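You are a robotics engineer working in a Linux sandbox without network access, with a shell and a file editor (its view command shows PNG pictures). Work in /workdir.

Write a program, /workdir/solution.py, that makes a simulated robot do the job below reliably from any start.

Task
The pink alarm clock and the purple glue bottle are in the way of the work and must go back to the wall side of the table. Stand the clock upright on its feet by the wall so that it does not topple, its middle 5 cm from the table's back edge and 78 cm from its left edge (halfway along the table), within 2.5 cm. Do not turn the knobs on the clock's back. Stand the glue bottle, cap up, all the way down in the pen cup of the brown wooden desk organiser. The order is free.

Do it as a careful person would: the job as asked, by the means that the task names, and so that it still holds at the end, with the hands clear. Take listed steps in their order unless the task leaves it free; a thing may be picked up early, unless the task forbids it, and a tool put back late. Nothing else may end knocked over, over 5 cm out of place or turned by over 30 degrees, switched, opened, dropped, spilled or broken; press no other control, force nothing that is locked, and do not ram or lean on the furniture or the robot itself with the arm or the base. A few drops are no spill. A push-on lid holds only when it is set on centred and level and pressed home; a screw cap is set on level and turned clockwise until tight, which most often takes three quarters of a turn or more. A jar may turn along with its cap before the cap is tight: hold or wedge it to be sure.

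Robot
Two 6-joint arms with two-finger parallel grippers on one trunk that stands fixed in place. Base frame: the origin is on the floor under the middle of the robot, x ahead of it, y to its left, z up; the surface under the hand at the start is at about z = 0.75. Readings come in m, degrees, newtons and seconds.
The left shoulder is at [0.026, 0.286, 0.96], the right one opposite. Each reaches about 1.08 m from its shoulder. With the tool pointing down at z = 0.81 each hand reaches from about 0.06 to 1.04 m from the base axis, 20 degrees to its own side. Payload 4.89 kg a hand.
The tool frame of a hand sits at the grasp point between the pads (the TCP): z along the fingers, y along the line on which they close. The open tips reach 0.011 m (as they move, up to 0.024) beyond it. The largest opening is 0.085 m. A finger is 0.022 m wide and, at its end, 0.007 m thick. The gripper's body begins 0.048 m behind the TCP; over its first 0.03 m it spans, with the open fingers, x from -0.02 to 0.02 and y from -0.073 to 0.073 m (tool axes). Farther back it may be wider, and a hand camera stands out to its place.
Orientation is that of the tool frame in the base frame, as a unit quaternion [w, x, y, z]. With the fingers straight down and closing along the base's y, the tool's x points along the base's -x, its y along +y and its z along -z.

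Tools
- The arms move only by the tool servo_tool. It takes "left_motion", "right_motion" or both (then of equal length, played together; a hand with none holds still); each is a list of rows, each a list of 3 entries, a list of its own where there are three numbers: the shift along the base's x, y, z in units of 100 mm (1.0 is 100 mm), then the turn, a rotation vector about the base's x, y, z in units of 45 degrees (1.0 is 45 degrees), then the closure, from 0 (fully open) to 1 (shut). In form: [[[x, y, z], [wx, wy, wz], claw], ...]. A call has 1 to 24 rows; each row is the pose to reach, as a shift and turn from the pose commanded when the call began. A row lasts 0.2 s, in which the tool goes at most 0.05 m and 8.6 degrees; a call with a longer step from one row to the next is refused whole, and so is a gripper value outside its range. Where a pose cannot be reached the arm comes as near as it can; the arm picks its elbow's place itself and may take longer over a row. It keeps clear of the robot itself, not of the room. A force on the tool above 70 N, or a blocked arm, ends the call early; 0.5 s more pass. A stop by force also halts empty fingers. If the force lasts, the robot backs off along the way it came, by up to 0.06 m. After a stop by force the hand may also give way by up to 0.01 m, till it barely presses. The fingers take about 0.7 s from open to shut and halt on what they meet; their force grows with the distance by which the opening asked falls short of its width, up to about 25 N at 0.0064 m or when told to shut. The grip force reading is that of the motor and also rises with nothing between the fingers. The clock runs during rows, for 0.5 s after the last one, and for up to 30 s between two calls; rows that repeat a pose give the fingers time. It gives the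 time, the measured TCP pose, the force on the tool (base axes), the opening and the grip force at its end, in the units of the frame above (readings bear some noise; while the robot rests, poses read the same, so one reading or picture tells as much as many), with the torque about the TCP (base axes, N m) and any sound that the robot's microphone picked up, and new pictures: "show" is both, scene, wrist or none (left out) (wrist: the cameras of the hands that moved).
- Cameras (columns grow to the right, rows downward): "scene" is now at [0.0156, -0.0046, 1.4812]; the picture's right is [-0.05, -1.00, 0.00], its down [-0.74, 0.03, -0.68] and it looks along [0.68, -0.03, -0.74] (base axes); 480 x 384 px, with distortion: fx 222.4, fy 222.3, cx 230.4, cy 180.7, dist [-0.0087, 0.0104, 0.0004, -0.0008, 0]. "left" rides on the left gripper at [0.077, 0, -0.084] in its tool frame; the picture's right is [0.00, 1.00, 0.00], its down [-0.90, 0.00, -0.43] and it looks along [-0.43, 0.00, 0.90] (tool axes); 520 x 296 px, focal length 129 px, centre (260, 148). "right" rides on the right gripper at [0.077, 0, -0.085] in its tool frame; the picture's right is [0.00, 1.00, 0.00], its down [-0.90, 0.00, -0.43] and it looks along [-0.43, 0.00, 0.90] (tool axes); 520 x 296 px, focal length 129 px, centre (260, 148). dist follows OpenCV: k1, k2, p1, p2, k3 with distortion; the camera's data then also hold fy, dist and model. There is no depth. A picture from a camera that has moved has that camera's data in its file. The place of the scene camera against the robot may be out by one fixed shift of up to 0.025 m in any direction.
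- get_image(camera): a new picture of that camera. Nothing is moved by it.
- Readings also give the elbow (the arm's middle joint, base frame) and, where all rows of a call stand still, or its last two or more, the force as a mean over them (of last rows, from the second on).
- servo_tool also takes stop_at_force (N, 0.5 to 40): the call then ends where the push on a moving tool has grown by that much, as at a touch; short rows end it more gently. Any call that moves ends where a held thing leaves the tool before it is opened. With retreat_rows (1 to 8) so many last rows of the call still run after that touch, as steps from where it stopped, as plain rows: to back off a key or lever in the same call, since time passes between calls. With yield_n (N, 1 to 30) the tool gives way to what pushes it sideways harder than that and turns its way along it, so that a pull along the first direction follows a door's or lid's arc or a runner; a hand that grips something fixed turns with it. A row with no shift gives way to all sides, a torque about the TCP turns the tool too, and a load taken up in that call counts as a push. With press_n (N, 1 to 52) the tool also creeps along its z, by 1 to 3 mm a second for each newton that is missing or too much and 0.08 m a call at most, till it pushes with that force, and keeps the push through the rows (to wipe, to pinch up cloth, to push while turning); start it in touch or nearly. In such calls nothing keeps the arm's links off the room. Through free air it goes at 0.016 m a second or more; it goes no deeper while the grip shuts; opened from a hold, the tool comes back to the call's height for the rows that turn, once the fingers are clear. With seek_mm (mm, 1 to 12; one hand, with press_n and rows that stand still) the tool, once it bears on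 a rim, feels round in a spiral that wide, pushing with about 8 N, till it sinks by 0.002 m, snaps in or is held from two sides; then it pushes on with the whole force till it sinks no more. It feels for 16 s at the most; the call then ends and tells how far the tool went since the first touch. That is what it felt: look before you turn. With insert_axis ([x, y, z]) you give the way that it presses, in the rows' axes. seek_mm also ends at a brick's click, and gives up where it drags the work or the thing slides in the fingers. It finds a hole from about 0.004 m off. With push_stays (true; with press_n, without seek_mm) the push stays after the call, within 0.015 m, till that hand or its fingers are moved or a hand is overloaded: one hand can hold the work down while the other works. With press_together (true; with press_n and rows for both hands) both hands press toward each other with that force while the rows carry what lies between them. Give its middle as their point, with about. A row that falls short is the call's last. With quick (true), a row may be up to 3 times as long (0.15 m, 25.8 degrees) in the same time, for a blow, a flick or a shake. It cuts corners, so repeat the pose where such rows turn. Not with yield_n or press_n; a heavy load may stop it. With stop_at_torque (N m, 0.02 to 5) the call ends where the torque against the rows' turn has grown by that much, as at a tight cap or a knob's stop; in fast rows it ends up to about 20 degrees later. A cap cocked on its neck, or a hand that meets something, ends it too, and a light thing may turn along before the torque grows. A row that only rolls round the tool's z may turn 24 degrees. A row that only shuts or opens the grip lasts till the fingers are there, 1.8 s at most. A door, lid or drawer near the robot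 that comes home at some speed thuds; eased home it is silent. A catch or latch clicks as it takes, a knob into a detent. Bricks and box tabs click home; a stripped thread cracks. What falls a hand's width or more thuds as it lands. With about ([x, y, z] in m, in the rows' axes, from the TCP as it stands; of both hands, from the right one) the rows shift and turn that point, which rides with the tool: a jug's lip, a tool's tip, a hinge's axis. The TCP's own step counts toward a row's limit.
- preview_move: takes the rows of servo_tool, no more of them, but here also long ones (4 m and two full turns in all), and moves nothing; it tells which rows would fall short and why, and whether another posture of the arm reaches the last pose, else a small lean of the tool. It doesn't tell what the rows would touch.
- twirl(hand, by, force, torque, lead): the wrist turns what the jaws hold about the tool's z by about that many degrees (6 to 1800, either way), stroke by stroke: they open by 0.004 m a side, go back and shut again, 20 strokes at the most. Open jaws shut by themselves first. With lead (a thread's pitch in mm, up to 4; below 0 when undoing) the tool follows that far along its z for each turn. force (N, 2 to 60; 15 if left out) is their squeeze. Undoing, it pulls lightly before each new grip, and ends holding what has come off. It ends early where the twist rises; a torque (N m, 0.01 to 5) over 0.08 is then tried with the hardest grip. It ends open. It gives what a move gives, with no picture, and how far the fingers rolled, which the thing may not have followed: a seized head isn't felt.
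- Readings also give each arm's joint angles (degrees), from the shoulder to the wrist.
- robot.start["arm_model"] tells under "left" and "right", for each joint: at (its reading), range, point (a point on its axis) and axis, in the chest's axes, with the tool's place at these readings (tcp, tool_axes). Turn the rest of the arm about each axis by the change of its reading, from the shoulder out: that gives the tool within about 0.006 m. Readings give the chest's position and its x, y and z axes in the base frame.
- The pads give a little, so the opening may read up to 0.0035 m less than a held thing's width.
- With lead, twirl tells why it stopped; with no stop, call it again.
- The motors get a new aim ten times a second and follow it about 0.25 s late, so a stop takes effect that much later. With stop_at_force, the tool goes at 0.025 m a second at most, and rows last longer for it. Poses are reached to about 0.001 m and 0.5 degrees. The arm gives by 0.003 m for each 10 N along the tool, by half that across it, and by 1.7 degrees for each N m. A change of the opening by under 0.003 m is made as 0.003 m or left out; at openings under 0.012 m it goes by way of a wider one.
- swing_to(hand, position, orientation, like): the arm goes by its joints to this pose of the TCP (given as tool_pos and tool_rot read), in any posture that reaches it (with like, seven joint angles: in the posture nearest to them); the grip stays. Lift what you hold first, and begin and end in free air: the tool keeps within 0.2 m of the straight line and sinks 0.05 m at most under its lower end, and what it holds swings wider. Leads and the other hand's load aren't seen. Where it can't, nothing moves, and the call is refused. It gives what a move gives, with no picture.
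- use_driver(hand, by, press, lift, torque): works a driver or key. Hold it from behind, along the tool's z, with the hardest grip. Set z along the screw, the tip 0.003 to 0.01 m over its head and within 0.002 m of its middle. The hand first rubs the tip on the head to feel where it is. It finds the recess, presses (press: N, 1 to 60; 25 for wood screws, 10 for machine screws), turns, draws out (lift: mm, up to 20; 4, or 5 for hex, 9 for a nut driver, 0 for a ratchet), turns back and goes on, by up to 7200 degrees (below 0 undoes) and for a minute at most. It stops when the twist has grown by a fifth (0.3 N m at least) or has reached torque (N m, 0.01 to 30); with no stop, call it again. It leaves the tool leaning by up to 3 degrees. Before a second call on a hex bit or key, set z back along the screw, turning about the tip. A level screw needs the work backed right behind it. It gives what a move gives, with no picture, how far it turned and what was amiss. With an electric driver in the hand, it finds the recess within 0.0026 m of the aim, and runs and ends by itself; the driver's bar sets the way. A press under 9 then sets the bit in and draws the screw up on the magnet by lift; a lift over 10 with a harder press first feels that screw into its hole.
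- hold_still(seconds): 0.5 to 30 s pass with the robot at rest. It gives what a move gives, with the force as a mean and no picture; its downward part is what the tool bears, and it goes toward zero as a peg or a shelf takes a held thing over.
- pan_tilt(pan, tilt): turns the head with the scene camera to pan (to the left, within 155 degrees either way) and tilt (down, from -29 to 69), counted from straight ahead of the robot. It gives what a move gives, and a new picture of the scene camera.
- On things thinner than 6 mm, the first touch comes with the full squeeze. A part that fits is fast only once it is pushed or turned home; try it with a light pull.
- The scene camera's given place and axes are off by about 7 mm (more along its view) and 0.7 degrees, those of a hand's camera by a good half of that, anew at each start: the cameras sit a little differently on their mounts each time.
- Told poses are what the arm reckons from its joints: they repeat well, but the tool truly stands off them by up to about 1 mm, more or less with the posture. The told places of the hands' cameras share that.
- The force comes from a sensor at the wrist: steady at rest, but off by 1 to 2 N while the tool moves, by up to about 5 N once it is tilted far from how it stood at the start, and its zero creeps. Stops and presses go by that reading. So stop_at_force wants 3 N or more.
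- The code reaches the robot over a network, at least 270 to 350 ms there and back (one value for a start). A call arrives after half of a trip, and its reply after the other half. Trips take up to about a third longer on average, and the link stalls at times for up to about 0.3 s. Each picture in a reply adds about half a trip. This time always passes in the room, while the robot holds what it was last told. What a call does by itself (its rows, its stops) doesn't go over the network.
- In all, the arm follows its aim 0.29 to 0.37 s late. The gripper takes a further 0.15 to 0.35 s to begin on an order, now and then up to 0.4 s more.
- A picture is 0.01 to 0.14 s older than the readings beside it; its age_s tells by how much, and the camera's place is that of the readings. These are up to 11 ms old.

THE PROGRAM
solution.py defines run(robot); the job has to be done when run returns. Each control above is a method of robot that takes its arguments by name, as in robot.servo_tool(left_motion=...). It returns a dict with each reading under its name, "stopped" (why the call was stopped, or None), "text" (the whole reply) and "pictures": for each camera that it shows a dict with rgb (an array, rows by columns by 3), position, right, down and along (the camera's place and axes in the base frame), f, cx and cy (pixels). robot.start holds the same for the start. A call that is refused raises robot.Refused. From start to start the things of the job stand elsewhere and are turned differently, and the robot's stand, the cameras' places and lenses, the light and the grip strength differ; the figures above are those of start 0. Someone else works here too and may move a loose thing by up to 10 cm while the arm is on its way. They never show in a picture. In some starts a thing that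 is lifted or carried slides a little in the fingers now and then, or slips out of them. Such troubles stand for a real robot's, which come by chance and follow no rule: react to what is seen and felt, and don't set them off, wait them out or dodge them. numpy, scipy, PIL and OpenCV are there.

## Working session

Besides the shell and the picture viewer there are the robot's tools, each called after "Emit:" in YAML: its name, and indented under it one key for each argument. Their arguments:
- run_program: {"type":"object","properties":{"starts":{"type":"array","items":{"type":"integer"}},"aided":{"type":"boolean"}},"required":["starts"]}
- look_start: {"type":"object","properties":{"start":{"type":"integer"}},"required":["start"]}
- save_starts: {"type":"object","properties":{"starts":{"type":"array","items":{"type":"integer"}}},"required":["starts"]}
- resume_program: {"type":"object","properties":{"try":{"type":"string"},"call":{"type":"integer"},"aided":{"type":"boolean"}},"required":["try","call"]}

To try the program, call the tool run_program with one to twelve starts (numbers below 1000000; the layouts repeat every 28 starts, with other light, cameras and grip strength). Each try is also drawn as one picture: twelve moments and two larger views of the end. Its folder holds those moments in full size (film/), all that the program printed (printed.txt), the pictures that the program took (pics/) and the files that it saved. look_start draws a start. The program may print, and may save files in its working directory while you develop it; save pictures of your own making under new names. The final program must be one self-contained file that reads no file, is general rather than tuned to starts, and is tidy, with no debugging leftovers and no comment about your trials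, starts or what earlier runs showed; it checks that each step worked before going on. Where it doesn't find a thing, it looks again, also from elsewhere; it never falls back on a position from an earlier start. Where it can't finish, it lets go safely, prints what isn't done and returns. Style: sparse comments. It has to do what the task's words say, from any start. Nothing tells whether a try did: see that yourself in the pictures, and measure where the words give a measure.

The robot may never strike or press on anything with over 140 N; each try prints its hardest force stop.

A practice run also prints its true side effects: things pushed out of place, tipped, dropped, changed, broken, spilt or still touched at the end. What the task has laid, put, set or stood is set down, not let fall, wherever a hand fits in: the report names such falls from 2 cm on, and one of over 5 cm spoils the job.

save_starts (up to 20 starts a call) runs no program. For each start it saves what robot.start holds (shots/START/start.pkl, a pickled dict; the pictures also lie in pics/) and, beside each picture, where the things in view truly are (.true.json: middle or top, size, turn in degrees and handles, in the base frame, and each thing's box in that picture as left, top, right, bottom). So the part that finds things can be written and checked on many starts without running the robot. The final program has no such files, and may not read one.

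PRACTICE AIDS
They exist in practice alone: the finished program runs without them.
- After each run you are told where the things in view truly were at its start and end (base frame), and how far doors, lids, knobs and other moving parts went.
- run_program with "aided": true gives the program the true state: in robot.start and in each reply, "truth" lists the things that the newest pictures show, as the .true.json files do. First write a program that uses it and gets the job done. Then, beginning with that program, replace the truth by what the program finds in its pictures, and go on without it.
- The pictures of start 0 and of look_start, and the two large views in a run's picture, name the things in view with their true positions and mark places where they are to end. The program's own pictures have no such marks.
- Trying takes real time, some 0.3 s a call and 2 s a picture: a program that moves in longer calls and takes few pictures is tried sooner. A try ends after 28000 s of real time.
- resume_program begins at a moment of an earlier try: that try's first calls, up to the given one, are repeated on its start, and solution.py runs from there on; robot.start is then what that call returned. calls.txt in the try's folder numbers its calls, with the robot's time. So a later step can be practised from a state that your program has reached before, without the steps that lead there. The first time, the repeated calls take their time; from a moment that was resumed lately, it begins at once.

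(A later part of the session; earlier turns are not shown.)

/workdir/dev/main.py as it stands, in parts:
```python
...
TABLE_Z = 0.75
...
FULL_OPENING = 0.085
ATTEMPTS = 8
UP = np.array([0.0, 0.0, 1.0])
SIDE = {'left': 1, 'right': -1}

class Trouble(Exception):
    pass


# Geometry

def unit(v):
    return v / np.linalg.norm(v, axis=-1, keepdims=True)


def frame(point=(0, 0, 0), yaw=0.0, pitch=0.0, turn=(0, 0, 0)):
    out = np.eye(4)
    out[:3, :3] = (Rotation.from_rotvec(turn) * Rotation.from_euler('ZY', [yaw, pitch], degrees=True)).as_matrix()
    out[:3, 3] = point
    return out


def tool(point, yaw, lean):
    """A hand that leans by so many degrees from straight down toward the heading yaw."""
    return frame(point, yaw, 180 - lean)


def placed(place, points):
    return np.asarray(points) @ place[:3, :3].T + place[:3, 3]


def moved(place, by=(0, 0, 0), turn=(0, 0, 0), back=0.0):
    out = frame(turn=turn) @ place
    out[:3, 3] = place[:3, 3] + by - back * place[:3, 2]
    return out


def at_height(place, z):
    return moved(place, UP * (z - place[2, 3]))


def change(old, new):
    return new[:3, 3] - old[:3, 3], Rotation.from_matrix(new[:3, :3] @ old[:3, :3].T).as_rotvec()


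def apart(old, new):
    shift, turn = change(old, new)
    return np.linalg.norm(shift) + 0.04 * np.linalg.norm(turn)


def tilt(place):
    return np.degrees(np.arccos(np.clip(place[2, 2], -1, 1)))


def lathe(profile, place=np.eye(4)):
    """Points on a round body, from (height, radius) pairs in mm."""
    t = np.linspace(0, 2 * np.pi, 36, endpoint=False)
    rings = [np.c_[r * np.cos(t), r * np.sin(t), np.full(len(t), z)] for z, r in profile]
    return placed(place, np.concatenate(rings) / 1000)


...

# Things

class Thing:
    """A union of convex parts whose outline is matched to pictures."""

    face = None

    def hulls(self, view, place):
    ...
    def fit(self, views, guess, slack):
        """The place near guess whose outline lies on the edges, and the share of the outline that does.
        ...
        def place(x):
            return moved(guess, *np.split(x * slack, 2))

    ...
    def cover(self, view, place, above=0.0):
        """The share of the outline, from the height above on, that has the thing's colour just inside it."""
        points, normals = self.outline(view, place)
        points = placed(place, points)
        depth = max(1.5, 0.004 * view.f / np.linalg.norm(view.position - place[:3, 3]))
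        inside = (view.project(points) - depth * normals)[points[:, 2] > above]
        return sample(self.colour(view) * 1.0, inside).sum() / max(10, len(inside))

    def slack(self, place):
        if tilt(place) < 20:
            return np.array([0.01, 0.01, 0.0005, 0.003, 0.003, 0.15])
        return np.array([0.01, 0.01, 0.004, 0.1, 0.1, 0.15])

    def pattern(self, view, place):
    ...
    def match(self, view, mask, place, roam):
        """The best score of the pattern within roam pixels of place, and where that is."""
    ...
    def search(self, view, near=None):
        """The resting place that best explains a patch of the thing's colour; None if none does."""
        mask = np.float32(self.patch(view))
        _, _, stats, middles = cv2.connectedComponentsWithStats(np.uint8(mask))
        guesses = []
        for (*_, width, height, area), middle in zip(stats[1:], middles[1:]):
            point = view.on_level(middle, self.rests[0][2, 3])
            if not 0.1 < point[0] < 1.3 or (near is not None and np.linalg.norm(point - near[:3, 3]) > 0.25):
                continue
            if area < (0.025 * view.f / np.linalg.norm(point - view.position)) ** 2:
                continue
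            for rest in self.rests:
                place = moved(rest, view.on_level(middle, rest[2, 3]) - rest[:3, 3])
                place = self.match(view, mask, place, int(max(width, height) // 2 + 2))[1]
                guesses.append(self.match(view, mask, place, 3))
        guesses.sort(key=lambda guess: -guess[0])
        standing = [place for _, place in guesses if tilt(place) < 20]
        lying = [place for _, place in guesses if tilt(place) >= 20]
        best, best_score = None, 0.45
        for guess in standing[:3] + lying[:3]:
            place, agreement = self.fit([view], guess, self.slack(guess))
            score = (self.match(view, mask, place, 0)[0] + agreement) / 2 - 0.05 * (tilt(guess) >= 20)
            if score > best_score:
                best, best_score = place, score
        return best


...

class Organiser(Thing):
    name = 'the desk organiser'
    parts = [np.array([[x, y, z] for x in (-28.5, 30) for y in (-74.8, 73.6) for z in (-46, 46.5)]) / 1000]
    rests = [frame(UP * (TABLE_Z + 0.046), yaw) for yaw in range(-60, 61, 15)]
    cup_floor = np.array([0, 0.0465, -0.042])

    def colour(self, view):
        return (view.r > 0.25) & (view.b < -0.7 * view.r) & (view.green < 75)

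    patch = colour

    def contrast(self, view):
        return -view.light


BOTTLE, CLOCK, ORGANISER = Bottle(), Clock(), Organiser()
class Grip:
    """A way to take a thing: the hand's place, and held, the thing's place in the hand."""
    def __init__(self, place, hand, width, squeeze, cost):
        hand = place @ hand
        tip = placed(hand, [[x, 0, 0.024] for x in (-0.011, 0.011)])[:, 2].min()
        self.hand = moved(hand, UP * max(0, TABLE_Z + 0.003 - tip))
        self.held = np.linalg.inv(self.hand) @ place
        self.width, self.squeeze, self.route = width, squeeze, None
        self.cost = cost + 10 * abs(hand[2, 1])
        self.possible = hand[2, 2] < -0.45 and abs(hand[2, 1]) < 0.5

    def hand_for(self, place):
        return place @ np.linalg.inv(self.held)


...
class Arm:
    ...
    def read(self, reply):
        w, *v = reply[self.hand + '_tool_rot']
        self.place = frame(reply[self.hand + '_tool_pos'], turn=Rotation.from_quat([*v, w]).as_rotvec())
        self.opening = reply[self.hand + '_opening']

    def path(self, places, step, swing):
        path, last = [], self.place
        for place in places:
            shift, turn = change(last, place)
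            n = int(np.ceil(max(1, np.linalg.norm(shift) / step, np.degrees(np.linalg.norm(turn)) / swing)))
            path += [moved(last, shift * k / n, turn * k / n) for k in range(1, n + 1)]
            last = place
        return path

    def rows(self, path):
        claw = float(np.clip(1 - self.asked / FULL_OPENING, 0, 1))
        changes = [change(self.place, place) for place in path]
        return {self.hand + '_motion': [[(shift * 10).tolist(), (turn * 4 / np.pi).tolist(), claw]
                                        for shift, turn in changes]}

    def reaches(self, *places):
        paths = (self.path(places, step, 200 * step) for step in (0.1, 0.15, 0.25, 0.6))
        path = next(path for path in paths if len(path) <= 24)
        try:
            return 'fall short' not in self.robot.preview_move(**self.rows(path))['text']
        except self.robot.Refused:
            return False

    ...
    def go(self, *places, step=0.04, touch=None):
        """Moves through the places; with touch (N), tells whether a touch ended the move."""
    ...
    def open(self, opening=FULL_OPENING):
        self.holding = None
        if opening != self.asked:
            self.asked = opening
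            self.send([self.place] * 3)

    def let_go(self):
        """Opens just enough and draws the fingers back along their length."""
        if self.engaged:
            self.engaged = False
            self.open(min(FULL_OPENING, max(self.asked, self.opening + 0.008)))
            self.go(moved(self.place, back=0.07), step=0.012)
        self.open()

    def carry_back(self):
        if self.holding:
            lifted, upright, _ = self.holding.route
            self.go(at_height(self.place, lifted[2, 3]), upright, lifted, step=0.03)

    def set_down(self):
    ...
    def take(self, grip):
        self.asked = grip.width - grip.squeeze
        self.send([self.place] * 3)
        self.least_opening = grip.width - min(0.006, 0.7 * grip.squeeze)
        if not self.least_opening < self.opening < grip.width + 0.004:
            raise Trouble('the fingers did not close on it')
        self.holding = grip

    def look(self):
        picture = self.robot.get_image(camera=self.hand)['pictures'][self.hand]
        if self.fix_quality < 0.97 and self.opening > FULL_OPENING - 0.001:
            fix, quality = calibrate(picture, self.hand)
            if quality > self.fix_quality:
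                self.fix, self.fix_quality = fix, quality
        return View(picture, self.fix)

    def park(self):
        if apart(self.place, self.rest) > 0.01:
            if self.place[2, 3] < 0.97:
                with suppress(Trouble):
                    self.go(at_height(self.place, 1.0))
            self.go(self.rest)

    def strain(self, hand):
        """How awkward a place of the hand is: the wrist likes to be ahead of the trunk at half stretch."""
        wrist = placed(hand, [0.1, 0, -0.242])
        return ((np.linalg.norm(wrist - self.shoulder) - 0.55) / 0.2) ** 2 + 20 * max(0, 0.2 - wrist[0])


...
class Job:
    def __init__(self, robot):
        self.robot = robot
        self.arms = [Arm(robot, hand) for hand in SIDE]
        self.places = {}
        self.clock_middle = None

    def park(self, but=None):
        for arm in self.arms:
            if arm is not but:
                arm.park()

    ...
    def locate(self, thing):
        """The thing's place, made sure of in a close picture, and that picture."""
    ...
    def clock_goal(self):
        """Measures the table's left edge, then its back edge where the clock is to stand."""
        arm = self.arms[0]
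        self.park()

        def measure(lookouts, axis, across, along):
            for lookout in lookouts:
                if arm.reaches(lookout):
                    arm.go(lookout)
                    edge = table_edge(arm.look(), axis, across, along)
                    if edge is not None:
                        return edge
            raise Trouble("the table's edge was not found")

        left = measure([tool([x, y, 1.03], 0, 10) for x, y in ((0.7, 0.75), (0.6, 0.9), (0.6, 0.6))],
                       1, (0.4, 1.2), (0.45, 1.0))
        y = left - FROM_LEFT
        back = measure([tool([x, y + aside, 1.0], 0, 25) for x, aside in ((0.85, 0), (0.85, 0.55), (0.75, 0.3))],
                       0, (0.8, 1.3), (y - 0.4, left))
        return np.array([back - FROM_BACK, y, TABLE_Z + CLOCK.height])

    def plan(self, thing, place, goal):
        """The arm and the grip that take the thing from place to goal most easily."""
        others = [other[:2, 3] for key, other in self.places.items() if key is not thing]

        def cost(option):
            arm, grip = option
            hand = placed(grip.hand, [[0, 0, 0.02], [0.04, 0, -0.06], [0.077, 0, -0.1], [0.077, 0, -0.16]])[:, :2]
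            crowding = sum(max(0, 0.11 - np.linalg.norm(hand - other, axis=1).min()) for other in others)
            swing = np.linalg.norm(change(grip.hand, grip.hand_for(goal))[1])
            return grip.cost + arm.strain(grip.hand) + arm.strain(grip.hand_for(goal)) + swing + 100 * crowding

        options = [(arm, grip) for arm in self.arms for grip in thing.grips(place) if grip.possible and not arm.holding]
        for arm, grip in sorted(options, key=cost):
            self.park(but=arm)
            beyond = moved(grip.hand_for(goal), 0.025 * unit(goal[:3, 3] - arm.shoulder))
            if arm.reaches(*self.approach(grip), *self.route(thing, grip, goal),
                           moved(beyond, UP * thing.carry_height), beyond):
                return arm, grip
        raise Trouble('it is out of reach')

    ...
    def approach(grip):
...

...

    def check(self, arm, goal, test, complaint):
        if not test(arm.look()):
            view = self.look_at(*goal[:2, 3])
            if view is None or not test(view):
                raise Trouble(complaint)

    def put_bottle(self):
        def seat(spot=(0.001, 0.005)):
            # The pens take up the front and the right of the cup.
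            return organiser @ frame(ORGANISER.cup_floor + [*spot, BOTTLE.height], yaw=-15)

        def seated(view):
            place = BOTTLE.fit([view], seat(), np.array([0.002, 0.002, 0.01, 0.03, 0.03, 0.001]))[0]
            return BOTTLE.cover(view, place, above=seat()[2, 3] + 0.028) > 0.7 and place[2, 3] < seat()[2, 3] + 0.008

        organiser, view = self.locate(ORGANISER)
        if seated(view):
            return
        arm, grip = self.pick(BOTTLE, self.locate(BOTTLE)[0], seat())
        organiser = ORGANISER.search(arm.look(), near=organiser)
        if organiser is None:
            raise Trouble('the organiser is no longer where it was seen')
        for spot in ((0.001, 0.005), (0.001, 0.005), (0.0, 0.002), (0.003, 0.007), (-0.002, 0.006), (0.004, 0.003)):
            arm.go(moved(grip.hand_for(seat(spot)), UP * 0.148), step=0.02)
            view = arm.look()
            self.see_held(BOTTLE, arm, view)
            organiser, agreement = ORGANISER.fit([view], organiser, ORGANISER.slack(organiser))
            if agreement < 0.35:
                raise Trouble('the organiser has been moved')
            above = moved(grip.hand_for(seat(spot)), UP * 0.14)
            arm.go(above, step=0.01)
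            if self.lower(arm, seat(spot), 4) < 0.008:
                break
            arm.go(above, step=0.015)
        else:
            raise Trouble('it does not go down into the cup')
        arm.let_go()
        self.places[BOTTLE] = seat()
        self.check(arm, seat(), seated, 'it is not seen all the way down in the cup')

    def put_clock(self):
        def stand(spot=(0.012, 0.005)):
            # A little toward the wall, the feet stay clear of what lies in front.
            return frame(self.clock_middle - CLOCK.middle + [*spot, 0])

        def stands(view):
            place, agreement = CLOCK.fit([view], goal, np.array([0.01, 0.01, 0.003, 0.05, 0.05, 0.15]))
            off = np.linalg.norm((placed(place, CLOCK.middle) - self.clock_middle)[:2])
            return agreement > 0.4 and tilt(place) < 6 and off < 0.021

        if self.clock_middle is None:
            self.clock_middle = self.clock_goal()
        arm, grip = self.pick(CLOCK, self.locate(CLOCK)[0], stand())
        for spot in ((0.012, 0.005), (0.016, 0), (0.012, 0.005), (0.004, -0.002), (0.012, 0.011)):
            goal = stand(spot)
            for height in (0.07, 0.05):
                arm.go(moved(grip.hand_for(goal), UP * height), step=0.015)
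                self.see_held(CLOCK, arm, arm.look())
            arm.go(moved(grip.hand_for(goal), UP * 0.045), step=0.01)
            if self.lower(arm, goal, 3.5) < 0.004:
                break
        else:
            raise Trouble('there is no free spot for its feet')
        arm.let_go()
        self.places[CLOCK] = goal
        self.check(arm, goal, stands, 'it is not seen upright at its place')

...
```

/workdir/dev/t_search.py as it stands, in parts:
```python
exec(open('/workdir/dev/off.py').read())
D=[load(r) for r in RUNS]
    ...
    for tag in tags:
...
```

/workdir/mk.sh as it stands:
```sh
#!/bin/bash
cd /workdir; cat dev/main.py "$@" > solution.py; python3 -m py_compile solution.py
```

View /tmp/a.png

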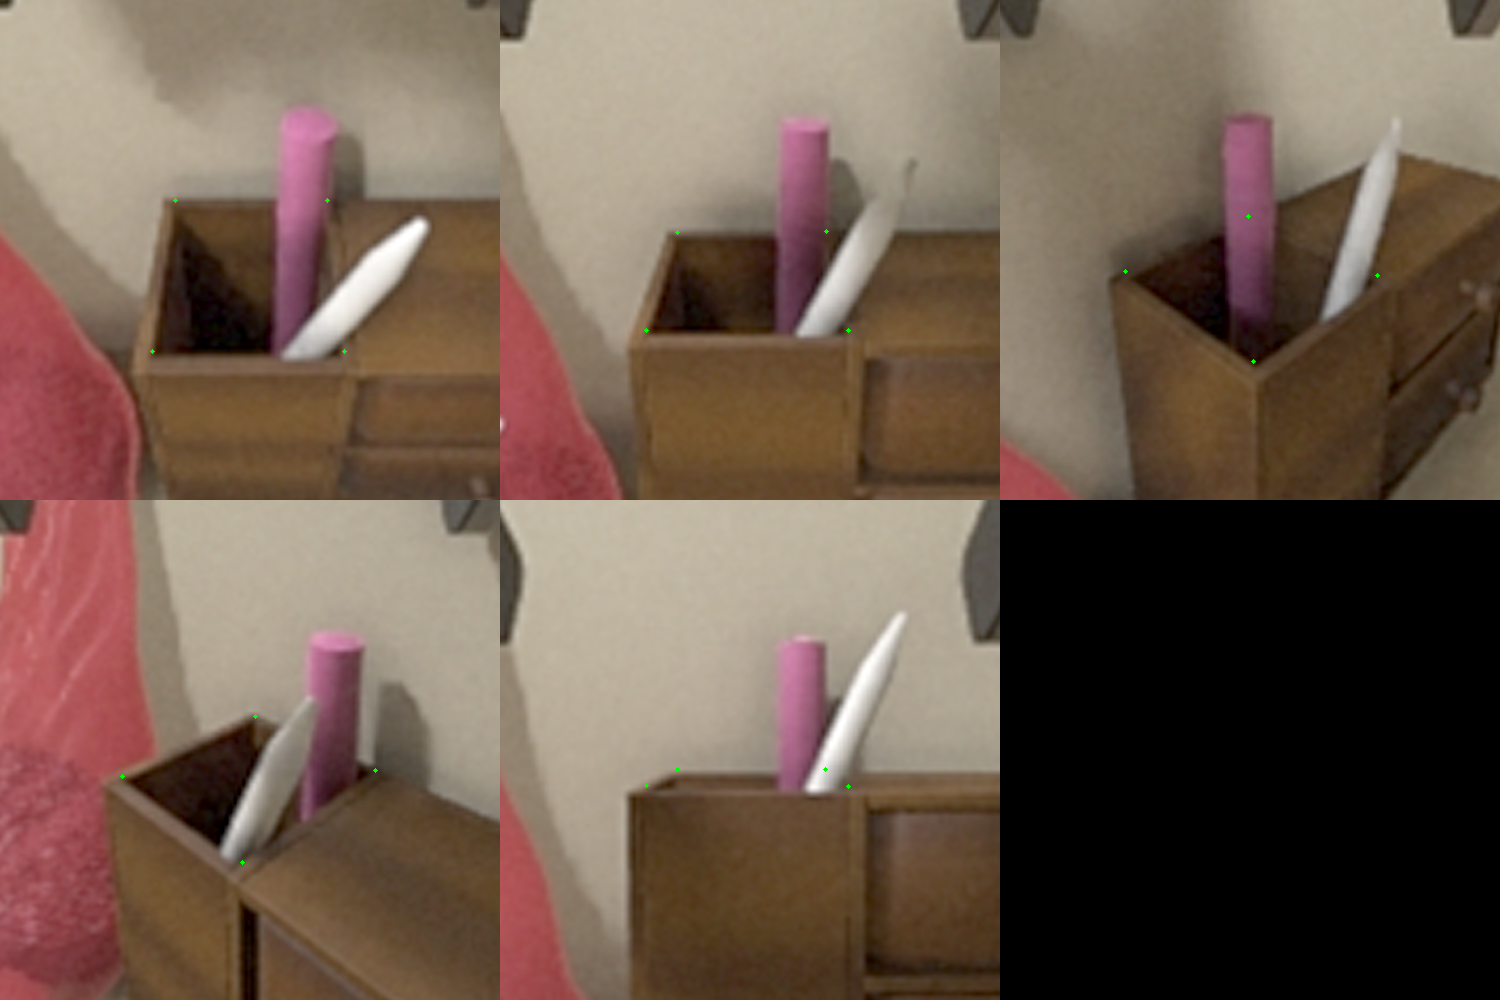

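```bash
cd /workdir; cat > dev/x_slip.py <<'E'

def run(robot):
    job = Job(robot); job.park(); arm = job.arms[1]; arm.look()
    f = open('notes.txt', 'a')
    _send = Arm.send
    def send(self, path, **o):
        s = _send(self, path, **o)
        if s and not o: print('   stop', s[:150], file=f)
        return s
    Arm.send = send
    def truth(cam):
        r = robot.get_image(camera=cam); return {t['name']: t for t in r['truth']}.get('glue bottle')
    t = truth('scene')
    yaw = 90 if t['centre'][1] > 0.2 and t['centre'][0] < .35 else 30 if t['centre'][1] > 0.2 else -15 if t['centre'][0] > .33 else -80
    first = True
    for i in range(14):
        if t is None or t['tilt'] > 10: break
        g = Grip(frame(t['centre'][:2] + [0.818], yaw), moved(tool([0.012, 0, -0.005], 0, 45), back=0.022), .03, .03, 0)
        out = []
        try:
            if first: arm.go(job.approach(g)[0]); first = False
            arm.open(0.055); arm.go(*job.approach(g)[1:], step=0.02); arm.engaged = True; arm.take(g)
            z0 = arm.place[2, 3]
            for way in ([.07], [.05, .07] * 3, [.05, .07] * 3):
                arm.go(*[moved(g.hand, UP * h) for h in way], step=0.025 if len(way) == 1 else .006)
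                t1 = truth('right'); out.append('%.0f/%d' % (1000 * ((t1['centre'][2] - t['centre'][2]) - (arm.place[2, 3] - z0)), t1['tilt']))
            arm.go(moved(g.hand, UP * -0.01), step=0.005, touch=4)
            arm.let_go()
        except Trouble as e:
            out.append('LOST at %.3f' % (arm.place[2, 3] - g.hand[2, 3]))
            arm.engaged = False; arm.open(); robot.hold_still(seconds=1); first = True
        print(*out, file=f, flush=True)
        t = truth('right')
E
./mk.sh dev/x_slip.py
```

```text
(no output)
```

Emit:
run_program:
  starts: [13,17,6]
  aided: true

```text
start 13: the program ran to its end; ended at 149 s after 70 calls; force stops 0; side effects: none; picture: runs/028_start13/film.png
truly, at the start (base frame, m): alarm clock middle [0.46, -0.041, 0.821], turned -90.0 degrees; work table middle [0.599, 0.17, 0.375], turned -90.0 degrees; glue bottle middle [0.344, 0.128, 0.818], turned -110.0 degrees; organiser pen cup top [0.966, -0.084, 0.754], turned -90.0 degrees; checker test key middle [0.588, -0.285, 0.794], slid to -0.0 (shut 0.0, open 0.003); checker power switch middle [0.588, -0.247, 0.791], turned to -12.0 degrees (shut -12.0, open 12.0); clip checker middle [0.615, -0.285, 0.778], turned -90.0 degrees; flexible wire lead middle [0.678, -0.262, 0.754], turned -178.0 degrees; flexible wire lead middle [0.691, -0.268, 0.754], turned 179.0 degrees; flexible wire lead middle [0.704, -0.274, 0.754], turned 177.0 degrees; flexible wire lead middle [0.717, -0.28, 0.754], turned 175.0 degrees; flexible wire lead middle [0.73, -0.262, 0.754], turned 173.0 degrees; insulating tape roll middle [0.8, -0.29, 0.763], turned -90.0 degrees; smoky storage box middle [0.835, -0.365, 0.825], turned -90.0 degrees; insulating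 tape roll middle [0.805, -0.357, 0.763], turned -90.0 degrees; rework tray middle [0.503, -0.327, 0.763], turned -90.0 degrees
truly, at the end (base frame, m): alarm clock middle [0.46, -0.041, 0.821], turned -90.0 degrees; work table middle [0.599, 0.17, 0.375], turned -90.0 degrees; glue bottle middle [0.429, 0.136, 0.765], turned 61.0 degrees; organiser pen cup top [0.966, -0.084, 0.754], turned -90.0 degrees; glue bottle cap middle [0.482, 0.107, 0.765], turned 61.0 degrees; clock alarm knob middle [0.483, -0.025, 0.813], turned to -0.0 degrees (shut 0.0, open 360.0); flexible wire lead middle [0.541, 0.186, 0.754], turned 80.0 degrees; banded lead hank middle [0.611, 0.092, 0.769], turned -90.0 degrees; flexible wire lead middle [0.575, 0.06, 0.783], turned 122.0 degrees; flexible wire lead middle [0.601, 0.06, 0.775], turned 135.0 degrees; pass tray middle [0.503, -0.147, 0.763], turned -90.0 degrees
truly, parts that move: checker test key slides from 0 (shut) to 3 (open) mm: -0 at the start, -0 to -0 on the way, -0 at the end; checker power switch turns from -12 (shut) to 12 (open) degrees: -12 at the start, -12 to -12 on the way, -12 at the end; clock alarm knob turns from 0 (shut) to 360 (open) degrees: -0 at the start, -0 to -0 on the way, -0 at the end

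start 17: the program ran to its end; ended at 57 s after 26 calls; force stops 0; side effects: none; picture: runs/028_start17/film.png
truly, at the start (base frame, m): alarm clock middle [0.46, -0.041, 0.821], turned -90.0 degrees; work table middle [0.599, 0.17, 0.375], turned -90.0 degrees; glue bottle middle [0.431, 0.284, 0.818], turned 139.0 degrees; organiser pen cup top [0.966, -0.084, 0.754], turned -90.0 degrees; glue bottle cap middle [0.431, 0.284, 0.88], turned 139.0 degrees; checker power switch middle [0.588, -0.247, 0.791], turned to -12.0 degrees (shut -12.0, open 12.0); checker test key middle [0.588, -0.285, 0.794], slid to -0.0 (shut 0.0, open 0.003); flexible wire lead middle [0.678, -0.262, 0.754], turned -178.0 degrees; flexible wire lead middle [0.691, -0.268, 0.754], turned 179.0 degrees; clip checker middle [0.615, -0.285, 0.778], turned -90.0 degrees; flexible wire lead middle [0.73, -0.262, 0.754], turned 173.0 degrees; flexible wire lead middle [0.704, -0.274, 0.754], turned 177.0 degrees; flexible wire lead middle [0.717, -0.28, 0.754], turned 175.0 degrees; insulating tape roll middle [0.8, -0.29, 0.763], turned -90.0 degrees; retainer clip middle [0.589, 0.269, 0.771], turned 23.0 degrees; retainer clip middle [0.594, 0.253, 0.767], turned -91.0 degrees
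truly, at the end (base frame, m): alarm clock middle [0.46, -0.041, 0.821], turned -90.0 degrees; work table middle [0.599, 0.17, 0.375], turned -90.0 degrees; glue bottle middle [0.406, 0.189, 0.765], turned -62.0 degrees; organiser pen cup top [0.966, -0.084, 0.754], turned -90.0 degrees; glue bottle cap middle [0.352, 0.161, 0.765], turned -62.0 degrees; flexible wire lead middle [0.541, 0.186, 0.754], turned 80.0 degrees; banded lead hank middle [0.611, 0.092, 0.769], turned -90.0 degrees; flexible wire lead middle [0.575, 0.06, 0.783], turned 122.0 degrees; flexible wire lead middle [0.601, 0.06, 0.775], turned 135.0 degrees; clock alarm knob middle [0.483, -0.025, 0.813], turned to -0.0 degrees (shut 0.0, open 360.0); flexible wire lead middle [0.612, 0.512, 0.754], turned 26.0 degrees; flexible wire lead middle [0.589, 0.544, 0.754], turned 1.0 degrees; flexible wire lead middle [0.616, 0.53, 0.754], turned -141.0 degrees; flexible wire lead middle [0.618, 0.547, 0.754], turned 34.0 degrees; flexible wire lead middle [0.624, 0.565, 0.754], turned 27.0 degrees; stiff wire lead middle [0.695, 0.49, 0.77], turned -11.0 degrees
truly, parts that move: checker power switch turns from -12 (shut) to 12 (open) degrees: -12 at the start, -12 to -12 on the way, -12 at the end; checker test key slides from 0 (shut) to 3 (open) mm: -0 at the start, -0 to -0 on the way, -0 at the end; clock alarm knob turns from 0 (shut) to 360 (open) degrees: -0 at the start, -0 to -0 on the way, -0 at the end

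start 6: the program ran to its end; ended at 230 s after 106 calls; force stops 0; side effects: none; picture: runs/028_start6/film.png
truly, at the start (base frame, m): alarm clock middle [0.46, -0.091, 0.821], turned -90.0 degrees; work table middle [0.599, 0.12, 0.375], turned -90.0 degrees; glue bottle middle [0.276, 0.215, 0.818], turned 32.0 degrees; organiser pen cup top [0.966, -0.134, 0.754], turned -90.0 degrees; stiff wire lead middle [0.74, 0.382, 0.769], turned -173.0 degrees; stiff wire lead middle [0.741, 0.396, 0.765], turned 159.0 degrees; stiff wire lead middle [0.695, 0.44, 0.77], turned -11.0 degrees; stiff wire lead middle [0.715, 0.421, 0.766], turned -35.0 degrees; stiff wire lead middle [0.727, 0.436, 0.772], turned -168.0 degrees; stiff wire lead middle [0.707, 0.449, 0.77], turned -167.0 degrees; stiff wire lead middle [0.694, 0.466, 0.775], turned -179.0 degrees; stiff wire lead middle [0.714, 0.438, 0.762], turned 31.0 degrees; stiff wire lead middle [0.695, 0.45, 0.764], turned 18.0 degrees; stiff wire lead middle [0.677, 0.453, 0.763], turned 20.0 degrees; stiff wire lead middle [0.732, 0.453, 0.767], turned -10.0 degrees; stiff wire lead middle [0.745, 0.424, 0.761], turned 7.0 degrees
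truly, at the end (base frame, m): alarm clock middle [0.46, -0.091, 0.821], turned -90.0 degrees; work table middle [0.599, 0.12, 0.375], turned -90.0 degrees; glue bottle middle [0.282, 0.161, 0.765], turned 10.0 degrees; organiser pen cup top [0.966, -0.134, 0.754], turned -90.0 degrees; glue bottle cap middle [0.292, 0.1, 0.765], turned 10.0 degrees; flexible wire lead middle [0.541, 0.136, 0.754], turned 80.0 degrees; retainer clip middle [0.586, 0.221, 0.764], turned 73.0 degrees; retainer clip middle [0.587, 0.219, 0.754], turned 68.0 degrees; retainer clip middle [0.603, 0.242, 0.752], turned -125.0 degrees; banded lead hank middle [0.611, 0.042, 0.769], turned -90.0 degrees; retainer clip middle [0.615, 0.235, 0.758], turned 54.0 degrees; retainer clip middle [0.616, 0.243, 0.756], turned -129.0 degrees; flexible wire lead middle [0.575, 0.01, 0.783], turned 122.0 degrees; flexible wire lead middle [0.601, 0.01, 0.775], turned 135.0 degrees; retainer clip middle [0.654, 0.275, 0.752], turned -175.0 degrees; retainer clip middle [0.679, 0.27, 0.752], turned -170.0 degrees
truly, parts that move: checker power switch turns from -12 (shut) to 12 (open) degrees: -12 at the start, -12 to -12 on the way, -12 at the end; checker test key slides from 0 (shut) to 3 (open) mm: -0 at the start, -0 to -0 on the way, -0 at the end
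```

```bash
cd /workdir; for f in runs/028_*/notes.txt; do echo $f; tr '\n' '|' < $f; echo; done; ./mk.sh dev/hook.py
```

```text
runs/028_start13/notes.txt
1/0 0/0 1/0 LOST at 0.034|-0/0 -0/0 LOST at 0.056|-18/2 -18/2 -18/2|1/0 0/0 1/0 LOST at 0.023|LOST at 0.070|
runs/028_start17/notes.txt
-16/4 -16/4 -16/4|LOST at 0.070|
runs/028_start6/notes.txt
1/1 LOST at 0.067|0/0 1/0 1/0|-9/0 -9/0 -9/0|0/0 1/0 1/1|1/1 0/0 1/1|0/1 1/0 1/0|-2/0 -1/1 -1/0|LOST at 0.070|
```

```bash
cd /workdir; cp dev/main.py dev/main_v2.py; python3 - <<'E'
s=open('dev/main.py').read()
def rep(a,b,n=1):
    global s
    assert s.count(a)==n,(a,s.count(a)); s=s.replace(a,b)
def between(a,b,new):
    global s
    i=s.index(a); j=s.index(b,i); s=s[:i]+new+s[j:]
rep("ATTEMPTS = 8","ATTEMPTS = 15")
rep('''class Trouble(Exception):
    pass
''','''class Trouble(Exception):
    pass


class OutOfReach(Trouble):
    pass
''')
rep('''def lathe(''','''def lies(place):
    return tilt(place) > 35


def heading(place):
    return np.arctan2(-place[0, 1], place[1, 1])


def lowest_tip(hand):
    return placed(hand, [[x, 0, 0.023] for x in (-0.011, 0.011)])[:, 2].min()


def lathe(''')
rep("        if tilt(place) < 20:\n            return np.array([0.01, 0.01, 0.0005, 0.003, 0.003, 0.15])\n        return np.array([0.01, 0.01, 0.004, 0.1, 0.1, 0.15])\n",
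    "        return LOOSE if lies(place) else UPRIGHT\n")
rep('''# Things

''','''# Things

UPRIGHT = np.array([0.01, 0.01, 0.0005, 0.003, 0.003, 0.15])
LOOSE = np.array([0.01, 0.01, 0.005, 0.08, 0.08, 0.15])


''')
between('''        standing = [place for _, place in guesses''','''class Organiser''','''        standing = [place for _, place in guesses if not lies(place)][:3]
        lying = [place for _, place in guesses if lies(place)][:3]
        propped = [moved(place, (view.position - place[:3, 3]) * rise / (view.position[2] - place[2, 3]))
                   for place in lying for rise in (0.015, 0.03)]
        best, best_score = None, 0.45
        for guess in standing + lying + propped:
            place, agreement = self.fit([view], guess, self.slack(guess))
            score = (self.match(view, mask, place, 0)[0] + agreement) / 2 - 0.05 * lies(guess)
            if score > best_score:
                best, best_score = place, score
        return best

    def grips(self, place):
        """Ways to take the thing; the leans from 90 degrees on serve only to shift one that lies."""
        ways = [(lean, 0) for lean in self.leans] + [(lean, roll) for lean in (90, 125) for roll in (0, 180)]
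        for spin, spin_cost in self.spins.items():
            for lean, roll in ways:
                hand, squeeze = self.hold(place, lean)
                yield Grip(place @ frame(yaw=spin), hand @ frame(yaw=roll), self.width, squeeze,
                           cost=spin_cost + min(4, abs(lean - self.leans[0]) / 8))


class Bottle(Thing):
    name = 'the glue bottle'
    width, ajar, entry_height = 0.03, 0.055, 0.155
    leans, spins = (45, 35, 55), dict.fromkeys(range(-105, 106, 15), 0)
    parts = [lathe([(-67.6, 12.8), (-65.6, 14.75), (32, 14.75), (39.3, 12.6), (46.6, 8.5)]),
             lathe([(46.6, 7.8), (63.3, 7.8), (76, 4.2)])]
    standing, lying = frame(UP * (TABLE_Z + 0.068)), frame(UP * (TABLE_Z + 0.015), 0, 90)
    rests = [standing] + turned(lying, range(0, 360, 15))

    def colour(self, view):
        return (view.r + 0.55 * view.b > 0.2) & (view.r < 0.8)

    def patch(self, view):
        mauve = np.uint8(self.colour(view) & (view.r < 0.68) & (view.b > -0.45 * view.r))
        return cv2.morphologyEx(mauve, cv2.MORPH_OPEN, np.ones((3, 3), np.uint8))

    def contrast(self, view):
        return view.pinkness - 0.7 * view.green

    def hold(self, place, lean):
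        # The tips go just past the axis, to stay clear of the pens, and far enough below the shoulder for a slide.
        tips = [0.006, 0, 0.0145] if lean < 90 else [0.011, 0, -0.005]
        return moved(tool(tips, 0, lean), back=0.022), self.width


class Clock(Thing):
    name = 'the alarm clock'
    width, ajar, entry_height = 0.0825, FULL_OPENING, 0.08
    leans, spins = (50, 42, 58, 34, 28, 22), {0: 0, 180: 20}
    middle = np.array([0.003, 0, 0])
    dome = [(0, 18.5), (4.7, 17.4), (8.7, 14.2), (11.8, 9.3), (13.4, 3.2)]
    parts = [lathe([(-24, 37.7), (-23.1, 39.8), (-21, 40.7), (19, 37.5), (21, 35.5)], frame(pitch=90)),
             lathe(dome, frame([-0.0011, 0.0232, 0.0359], 90, 31)),
             lathe(dome, frame([-0.0011, -0.0232, 0.0359], -90, 31))]
    face = lathe([(-21.2, 31.3)], frame(pitch=90))
    standing, lying = frame(UP * (TABLE_Z + 0.061)), frame(UP * (TABLE_Z + 0.03), 0, 90)
    rests = turned(standing, range(-90, 90, 15)) + turned(lying, range(0, 360, 15))

    def colour(self, view):
        return (view.r > 0.5) & (view.b > 0)

    def patch(self, view):
        return self.colour(view) & (view.b > 0.16 * view.r)

    def contrast(self, view):
        return view.pinkness

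    def hold(self, place, lean):
        # Standing, it is taken lightly by the bells; lying, firmly by the case. Both are far from the knobs.
        if lies(place):
            return tool([-0.006, 0, 0.003], 0, lean), self.width
        return tool([0.003 if lean > 30 else -0.003, 0, 0.019], 0, lean), 0.004


''')
rep('''def change(old''','''def turned(place, yaws):
    return [moved(place, turn=UP * np.radians(yaw)) for yaw in yaws]


def change(old''')
rep('''    rests = [frame(UP * (TABLE_Z + 0.046), yaw) for yaw in range(-60, 61, 15)]
    cup_floor = np.array([0, 0.0465, -0.042])
''','''    rests = turned(frame(UP * (TABLE_Z + 0.046)), range(-60, 61, 15))
    cup_floor, cup_depth = np.array([0, 0.0465, -0.042]), 0.0885
''')
between('''        hand = place @ hand
''','''    def hand_for''','''        hand = place @ hand
        self.hand = moved(hand, UP * max(0, TABLE_Z + 0.003 - lowest_tip(hand)))
        self.held = np.linalg.inv(self.hand) @ place
        self.width, self.squeeze, self.route = width, squeeze, None
        self.cost = cost + 10 * abs(hand[2, 1])

''')
between('''    def path(self''','''    def rows''','''    def yaw(self, place):
        """The hand's heading, counted so that the wrist stays between its stops."""
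        x, y, _ = placed(place, [0, 0, -0.242]) - self.shoulder
        pan = np.arctan2(y, x) + SIDE[self.hand] * np.arcsin(min(1, 0.134 / np.hypot(x, y)))
        return pan + (heading(place) - pan + np.pi) % (2 * np.pi) - np.pi

    def path(self, places, step, swing):
        path, last = [], self.place
        for place in places:
            yaw = UP * (self.yaw(place) - self.yaw(last)) * (np.cos(heading(place) - heading(last)) < 0.9)
            shift, turn = change(last, moved(place, turn=-yaw))
            angle = np.degrees(np.hypot(np.linalg.norm(turn[:2]), abs(turn[2]) + abs(yaw[2])))
            n = int(np.ceil(max(1, np.linalg.norm(shift) / step, angle / swing)))
            path += [moved(moved(last, shift * k / n, turn * k / n), turn=yaw * k / n) for k in range(1, n + 1)]
            last = place
        return path

''')
rep('''            lifted, upright, _ = self.holding.route
            self.go(at_height(self.place, lifted[2, 3]), upright, lifted, step=0.03)
''','''            route = self.holding.route
            self.go(at_height(self.place, route[-1][2, 3]), *route[::-1])
''')
rep('''        self.places = {}
        self.clock_middle = None
''','''        self.places, self.bad_grips = {}, []
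        self.clock_middle = None
''')
rep("TABLE_Z + CLOCK.height])","CLOCK.standing[2, 3]])")
between('''    def plan(self''','''    def check(self''','''    def plan(self, thing, place, goal, wall):
        """The arm and the grip that take the thing from place to goal most easily."""
        def possible(hand):
            bulk = placed(hand, [[0, -0.05, -0.05], [0, 0.05, -0.05], [0.077, 0, -0.085], [0, 0, -0.242]])
            return hand[2, 2] < -0.45 and abs(hand[2, 1]) < 0.5 and (bulk[:, 0] + [0.025, 0.025, 0.03, 0.07]).max() < wall

        def cost(option):
            arm, grip = option
            start, end = grip.hand, grip.hand_for(goal)
            low = placed(start, [[0, 0, 0.02], [0.04, 0, -0.06], [0.077, 0, -0.1], [0.077, 0, -0.16]])[:, :2]
            crowding = sum(max(0, 0.11 - np.linalg.norm(low - other, axis=1).min()) for other in self.others(thing))
            failures = sum(apart(start, hand) < 0.012 for hand in self.bad_grips)
            swing = abs(arm.yaw(end) - arm.yaw(start))
            return grip.cost + arm.strain(start) + arm.strain(end) + swing + 100 * crowding + 2 * failures

        grips = [grip for grip in thing.grips(place) if possible(grip.hand) and possible(grip.hand_for(goal))]
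        for arm, grip in sorted([(arm, grip) for arm in self.arms if not arm.holding for grip in grips], key=cost):
            self.park(but=arm)
            beyond = moved(grip.hand_for(goal), 0.025 * unit(goal[:3, 3] - arm.shoulder))
            if arm.reaches(*self.approach(grip), *self.route(thing, grip, goal),
                           moved(beyond, UP * thing.entry_height), beyond):
                return arm, grip
        raise OutOfReach('it is out of reach')

    def others(self, thing):
        return [place[:2, 3] for other, place in self.places.items() if other not in (thing, ORGANISER)]

    @staticmethod
    def approach(grip):
        return moved(grip.hand, UP * 0.125, back=0.035), moved(grip.hand, UP * 0.035, back=0.035), grip.hand

    def route(self, thing, grip, goal):
        """Up, tilted as at the goal, across no higher than needed, and to above the goal."""
        end = grip.hand_for(goal)
        short = moved(end, [-0.13, 0, 0])
        track = np.linspace((grip.hand @ grip.held)[:2, 3], (short @ grip.held)[:2, 3], 40)
        blocked = any(np.linalg.norm(track - other, axis=1).min() < 0.06 + thing.width for other in self.others(thing))
        z = max(end[2, 3] + (0.17 if blocked else 0.08), grip.hand[2, 3] + 0.04)
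        lifted = at_height(grip.hand, z)
        level = moved(end, lifted[:3, 3] - end[:3, 3], UP * (heading(lifted) - heading(end)))
        over = moved(end, UP * thing.entry_height)
        return lifted, level, at_height(short, z), moved(over, [-0.07, 0, 0]), over

    @staticmethod
    def same_grip(thing, place, grip):
        return min(thing.grips(place), key=lambda new: apart(grip.hand, new.hand))

    def pick(self, thing, place, goal, wall):
        """Takes the thing, looking anew at each stage of the approach, and carries it to above the goal."""
        for _ in range(4):
            arm, planned = self.plan(thing, place, goal, wall)
            self.bad_grips.append(planned.hand)
            arm.go(self.approach(planned)[0])
            above = arm.look()
            place = thing.search(above, near=place)
            if place is None:
                raise Trouble('it is no longer where it was seen')
            grip = self.same_grip(thing, place, planned)
            if apart(planned.hand, grip.hand) < 0.025:
                break
        else:
            raise Trouble('its place stays unclear')
        arm.open(thing.ajar)
        arm.go(self.approach(grip)[1], step=0.03)
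        near = arm.look()
        place = thing.fit([above, near], place, LOOSE)[0]
        self.confirm(thing, near, place)
        grip = self.same_grip(thing, place, grip)
        arm.go(self.approach(grip)[1])
        arm.engaged = True
        arm.go(grip.hand, step=0.005, touch=8)
        if apart(arm.place, grip.hand) > 0.005:
            raise Trouble('something is in the way of the fingers')
        self.confirm(thing, arm.look(), place)
        grip.route = self.route(thing, grip, goal)
        arm.take(grip)
        self.bad_grips.pop()
        arm.go(grip.route[0], step=0.025)
        arm.go(*grip.route[1:])
        return arm, grip

    def fetch(self, thing, goal):
        """Picks the thing for goal; if no arm can, first shifts it to the bare front of the table."""
        wall = goal[0, 3] + 0.035
        place = self.locate(thing)[0]
        with suppress(OutOfReach):
            return self.pick(thing, place, goal, wall)
        y = max((0.15, -0.1), key=lambda y: min([0.18] + [abs(y - other[1]) for other in self.others(thing)]))
        spot = moved(thing.lying if lies(place) else thing.standing, [wall - 0.62, y, 0])
        arm, grip = self.pick(thing, place, spot, wall)
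        arm.go(moved(grip.hand_for(spot), UP * 0.05))
        self.lower(arm, spot)
        arm.let_go()
        return self.pick(thing, self.locate(thing)[0], goal, wall)

    @staticmethod
    def confirm(thing, view, place):
        seen = thing.fit([view], place, thing.slack(place))[0]
        if thing.cover(view, seen) < 0.45 or np.linalg.norm(change(place, seen)[0]) > 0.006:
            raise Trouble('it has been moved')

    @staticmethod
    def see_held(thing, arm, view):
        """Measures how the thing now sits in the fingers, where it may have slid and swung."""
        grip = arm.holding
        guesses = [moved(arm.place, -UP * slide, swing * arm.place[:3, 1]) @ grip.held
                   for slide in (0, 0.008, 0.016, 0.024) for swing in (0, -0.15, 0.15)]
        place = max((thing.fit([view], guess, LOOSE) for guess in guesses), key=lambda fit: fit[1])[0]
        if thing.cover(view, place) < 0.45:
            raise Trouble('it does not sit in the fingers as it should')
        grip.held = np.linalg.inv(arm.place) @ place

    @staticmethod
    def lower(arm, goal):
        """Lowers the held thing on to goal by touch; tells by how much it stopped short."""
        hand = arm.holding.hand_for(goal)
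        if not (arm.go(moved(hand, UP * 0.015), step=0.005, touch=3.5)
                or arm.go(moved(hand, UP * -0.012), step=0.0025, touch=3.5)):
            raise Trouble('nothing was felt under it')
        return arm.place[2, 3] - hand[2, 3]

''')
rep("BOTTLE.height], yaw=-15)","BOTTLE.standing[2, 3] - TABLE_Z], yaw=-15)")
between('''        arm, grip = self.pick(BOTTLE''','''        else:
            raise Trouble('it does not go down''','''        arm, grip = self.fetch(BOTTLE, seat())
        for spot in ((0.001, 0.005), (0.001, 0.005), (0.0, 0.002), (0.003, 0.007), (-0.002, 0.006), (0.004, 0.003)):
            for _ in range(4):
                view, earlier = arm.look(), organiser
                self.see_held(BOTTLE, arm, view)
                organiser = ORGANISER.search(view, near=organiser)
                if organiser is None:
                    raise Trouble('the organiser is no longer where it was seen')
                above = moved(grip.hand_for(seat(spot)), UP * 0.145)
                arm.go(above, step=0.015)
                if apart(earlier, organiser) < 0.005:
                    break
            # The fingers don't fit into the cup: they stop just over its rim.
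            rim = placed(organiser, ORGANISER.cup_floor)[2] + ORGANISER.cup_depth
            arm.go(moved(above, UP * (rim + 0.0015 - lowest_tip(above))), step=0.005, touch=4)
            if (arm.place @ grip.held)[2, 3] < seat()[2, 3] + 0.0195:
                break
            arm.go(above, step=0.015)
''')
rep("arm, grip = self.pick(CLOCK, self.locate(CLOCK)[0], stand())","arm, grip = self.fetch(CLOCK, stand())")
rep('''            for height in (0.07, 0.05):
                arm.go(moved(grip.hand_for(goal), UP * height), step=0.015)
                self.see_held(CLOCK, arm, arm.look())
            arm.go(moved(grip.hand_for(goal), UP * 0.045), step=0.01)
            if self.lower(arm, goal, 3.5) < 0.004:
                break
''','''            for height in (0.06, 0.045):
                self.see_held(CLOCK, arm, arm.look())
                arm.go(moved(grip.hand_for(goal), UP * height), step=0.015)
            if self.lower(arm, goal) < 0.004:
                break
            arm.go(moved(grip.hand_for(goal), UP * 0.06), step=0.015)
''')
open('dev/main.py','w').write(s)
open('dev/x_reach.py','w').write('''
def run(robot):
    job = Job(robot); job.park()
    n = [0]; _re = Arm.reaches
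    def re(self, *p): n[0] += 1; return _re(self, *p)
    Arm.reaches = re
    f = open('notes.txt', 'a')
    def one(thing, p, goal):
        n[0] = 0; wall = goal[0, 3] + .035
        for tag, gl in (('', goal), ('R', moved(thing.lying, [wall - .62, .15, 0]))):
            try:
                a, g = job.plan(thing, p, gl, wall)
                return '%s%s%d' % (tag, a.hand[0], n[0])
            except Trouble: pass
        return 'NONE'
    for tx, ty in ((.599, .12), (.599, -.08)):
        job.places = {CLOCK: frame([tx - .139, ty - .211, .811])}
        goal = frame([tx + .368, ty - .249, .822], -15)
        for x, y in ((.38, .15), (.25, .3), (.3, -.1), (.65, 0), (.9, -.1)):
            print('bottle', ty, x, y, *[one(BOTTLE, p, goal) for p in turned(moved(BOTTLE.lying, [x, y, 0]), range(-180, 180, 45))], file=f, flush=True)
        job.places = {}
        goal = frame([tx + .357, ty + .005, .811])
        for x, y in ((.38, .15), (.55, ty - .2), (.4, ty - .2), (.85, ty)):
            print('clock', ty, x, y, *[one(CLOCK, p, goal) for p in turned(moved(CLOCK.lying, [x, y, 0]), range(-180, 180, 45))], file=f, flush=True)
''')
E
./mk.sh dev/x_reach.py; python3 dev/t_search.py
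```

```text
the alarm clock scene ['24/0/2', '23/0/-2', '4/0/3', '13/0/2', '12/0/3', '17/0/4', '14/0/2', '11/0/3', '14/0/3', '7/0/1'] 0.21
the alarm clock c_hover ['1/0/-0', '1/0/1', '2/0/0', '1/0/-1', '1/0/-0', '2/0/0', '1/0/-0', '1/0/-0', '1/0/0', '3/0/1'] 0.24
the alarm clock end ['41/0/0', '40/0/11', '95/90/12', '15/0/-8', '13/0/0', '16/0/-3', '33/0/-1', '139/90/0', '139/90/0', '41/87/81'] 0.21
the glue bottle scene ['21/0/-0', '23/0/-0', '3/0/0', '12/0/-1', '11/0/0', '17/0/0', '13/0/-0', '8/0/-0', '11/0/-0', '10/0/-0'] 0.23
the glue bottle b_hover ['1/0/-4', '1/0/1', '1/0/-6', '1/0/2', '1/0/0', '1/0/0', '2/0/-0', '2/0/1', '2/0/-4', '0/0/-1'] 0.16
the desk organiser scene ['37/0/-0', '40/0/0', '17/0/4', '22/0/1', '19/0/1', '16/0/-0', '33/0/2', '24/0/0', '18/0/2', '19/0/3'] 0.07
the desk organiser b_cuplook ['1/0/-0', '1/0/0', '1/0/-0', '1/0/-0', '1/0/0', '1/0/-0', '2/0/-0', '1/0/0', '1/0/-0'] 0.08
-0.6 -2.3 | -1.4 -3.0 | -2.6 2.5 | -0.5 -2.9 | -0.4 -1.5 | -0.9 -0.0 | -1.3 -5.2 | -1.0 -2.4 | -0.8 -2.2 | -0.5 1.0 | 
```

Emit:
run_program:
  starts: [9]
  aided: true

```text
start 9: the program ran to its end; ended at 401 s after 1028 calls; force stops 0; side effects: none; picture: runs/029_start9/film.png
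truly, at the start (base frame, m): alarm clock middle [0.46, -0.091, 0.821], turned -90.0 degrees; work table middle [0.599, 0.12, 0.375], turned -90.0 degrees; glue bottle middle [0.365, 0.145, 0.818], turned 1.0 degrees; organiser pen cup top [0.966, -0.134, 0.754], turned -90.0 degrees; checker power switch middle [0.588, -0.297, 0.791], turned to -12.0 degrees (shut -12.0, open 12.0); checker test key middle [0.588, -0.335, 0.794], slid to -0.0 (shut 0.0, open 0.003); alarm switch middle [0.482, -0.086, 0.831], slid to 0.0 (shut 0.0, open 0.009); clip checker middle [0.615, -0.335, 0.778], turned -90.0 degrees; pass tray middle [0.503, -0.197, 0.763], turned -90.0 degrees; clock alarm knob middle [0.483, -0.075, 0.813], turned to -0.0 degrees (shut 0.0, open 360.0); flexible wire lead middle [0.678, -0.312, 0.754], turned -178.0 degrees; rework tray middle [0.503, -0.377, 0.763], turned -90.0 degrees; flexible wire lead middle [0.691, -0.318, 0.754], turned 179.0 degrees; flexible wire lead middle [0.612, 0.462, 0.754], turned 26.0 degrees; stiff wire lead middle [0.74, 0.382, 0.769], turned -173.0 degrees; glue bottle cap middle [0.365, 0.145, 0.88], turned 1.0 degrees
truly, at the end (base frame, m): alarm clock middle [0.46, -0.091, 0.821], turned -90.0 degrees; work table middle [0.599, 0.12, 0.375], turned -90.0 degrees; glue bottle middle [0.365, 0.145, 0.818], turned 1.0 degrees; organiser pen cup top [0.966, -0.134, 0.754], turned -90.0 degrees
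truly, parts that move: checker power switch turns from -12 (shut) to 12 (open) degrees: -12 at the start, -12 to -12 on the way, -12 at the end; checker test key slides from 0 (shut) to 3 (open) mm: -0 at the start, -0 to -0 on the way, -0 at the end; alarm switch slides from 0 (shut) to 9 (open) mm: 0 at the start, 0 to 0 on the way, 0 at the end; clock alarm knob turns from 0 (shut) to 360 (open) degrees: -0 at the start, -0 to -0 on the way, -0 at the end
```

```bash
cd /workdir; cat runs/029_start9/notes.txt; ./mk.sh dev/hook.py
```

```text
bottle 0.12 0.38 0.15 r1 Rl27 r1 r1 r1 r2 r1 r1
bottle 0.12 0.25 0.3 Rr32 Rl31 r2 r4 Rl27 r9 Rr32 Rr29
bottle 0.12 0.3 -0.1 r3 Rr35 r4 r1 r1 r1 r1 r1
bottle 0.12 0.65 0 r1 r1 r1 r1 r2 Rl27 r2 r1
bottle 0.12 0.9 -0.1 Rr27 Rr27 Rr17 Rr1 Rr1 Rr1 r10 Rl27
clock 0.12 0.38 0.15 Rr11 l1 l1 l2 l1 l1 l1 Rr11
clock 0.12 0.55 -0.08000000000000002 Rr12 l1 l1 l3 l1 l1 l1 l2
clock 0.12 0.4 -0.08000000000000002 Rr12 l1 l1 l1 l1 l1 l1 Rr12
clock 0.12 0.85 0.12 Rr16 l4 Rr13 Rl1 Rl1 Rr1 l2 Rl11
bottle -0.08 0.38 0.15 r1 Rl27 r1 r1 r1 r1 r1 r1
bottle -0.08 0.25 0.3 Rr32 Rl31 r1 r2 Rl27 r5 Rr32 Rr29
bottle -0.08 0.3 -0.1 r1 Rr35 r2 r1 r1 r1 r1 r1
bottle -0.08 0.65 0 r1 r1 r1 r1 r2 Rl27 r1 r1
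bottle -0.08 0.9 -0.1 Rr27 Rr27 Rr17 Rr1 Rr1 Rr1 r7 Rl27
clock -0.08 0.38 0.15 r1 l1 r1 r1 r1 r1 r1 r1
clock -0.08 0.55 -0.28 Rr20 r1 r1 r1 r1 r1 r1 r1
clock -0.08 0.4 -0.28 Rr20 l3 r1 r1 r4 l4 r1 r1
clock -0.08 0.85 -0.08 Rr11 Rr11 r5 Rr1 Rr1 Rr1 Rl11 Rl11
```

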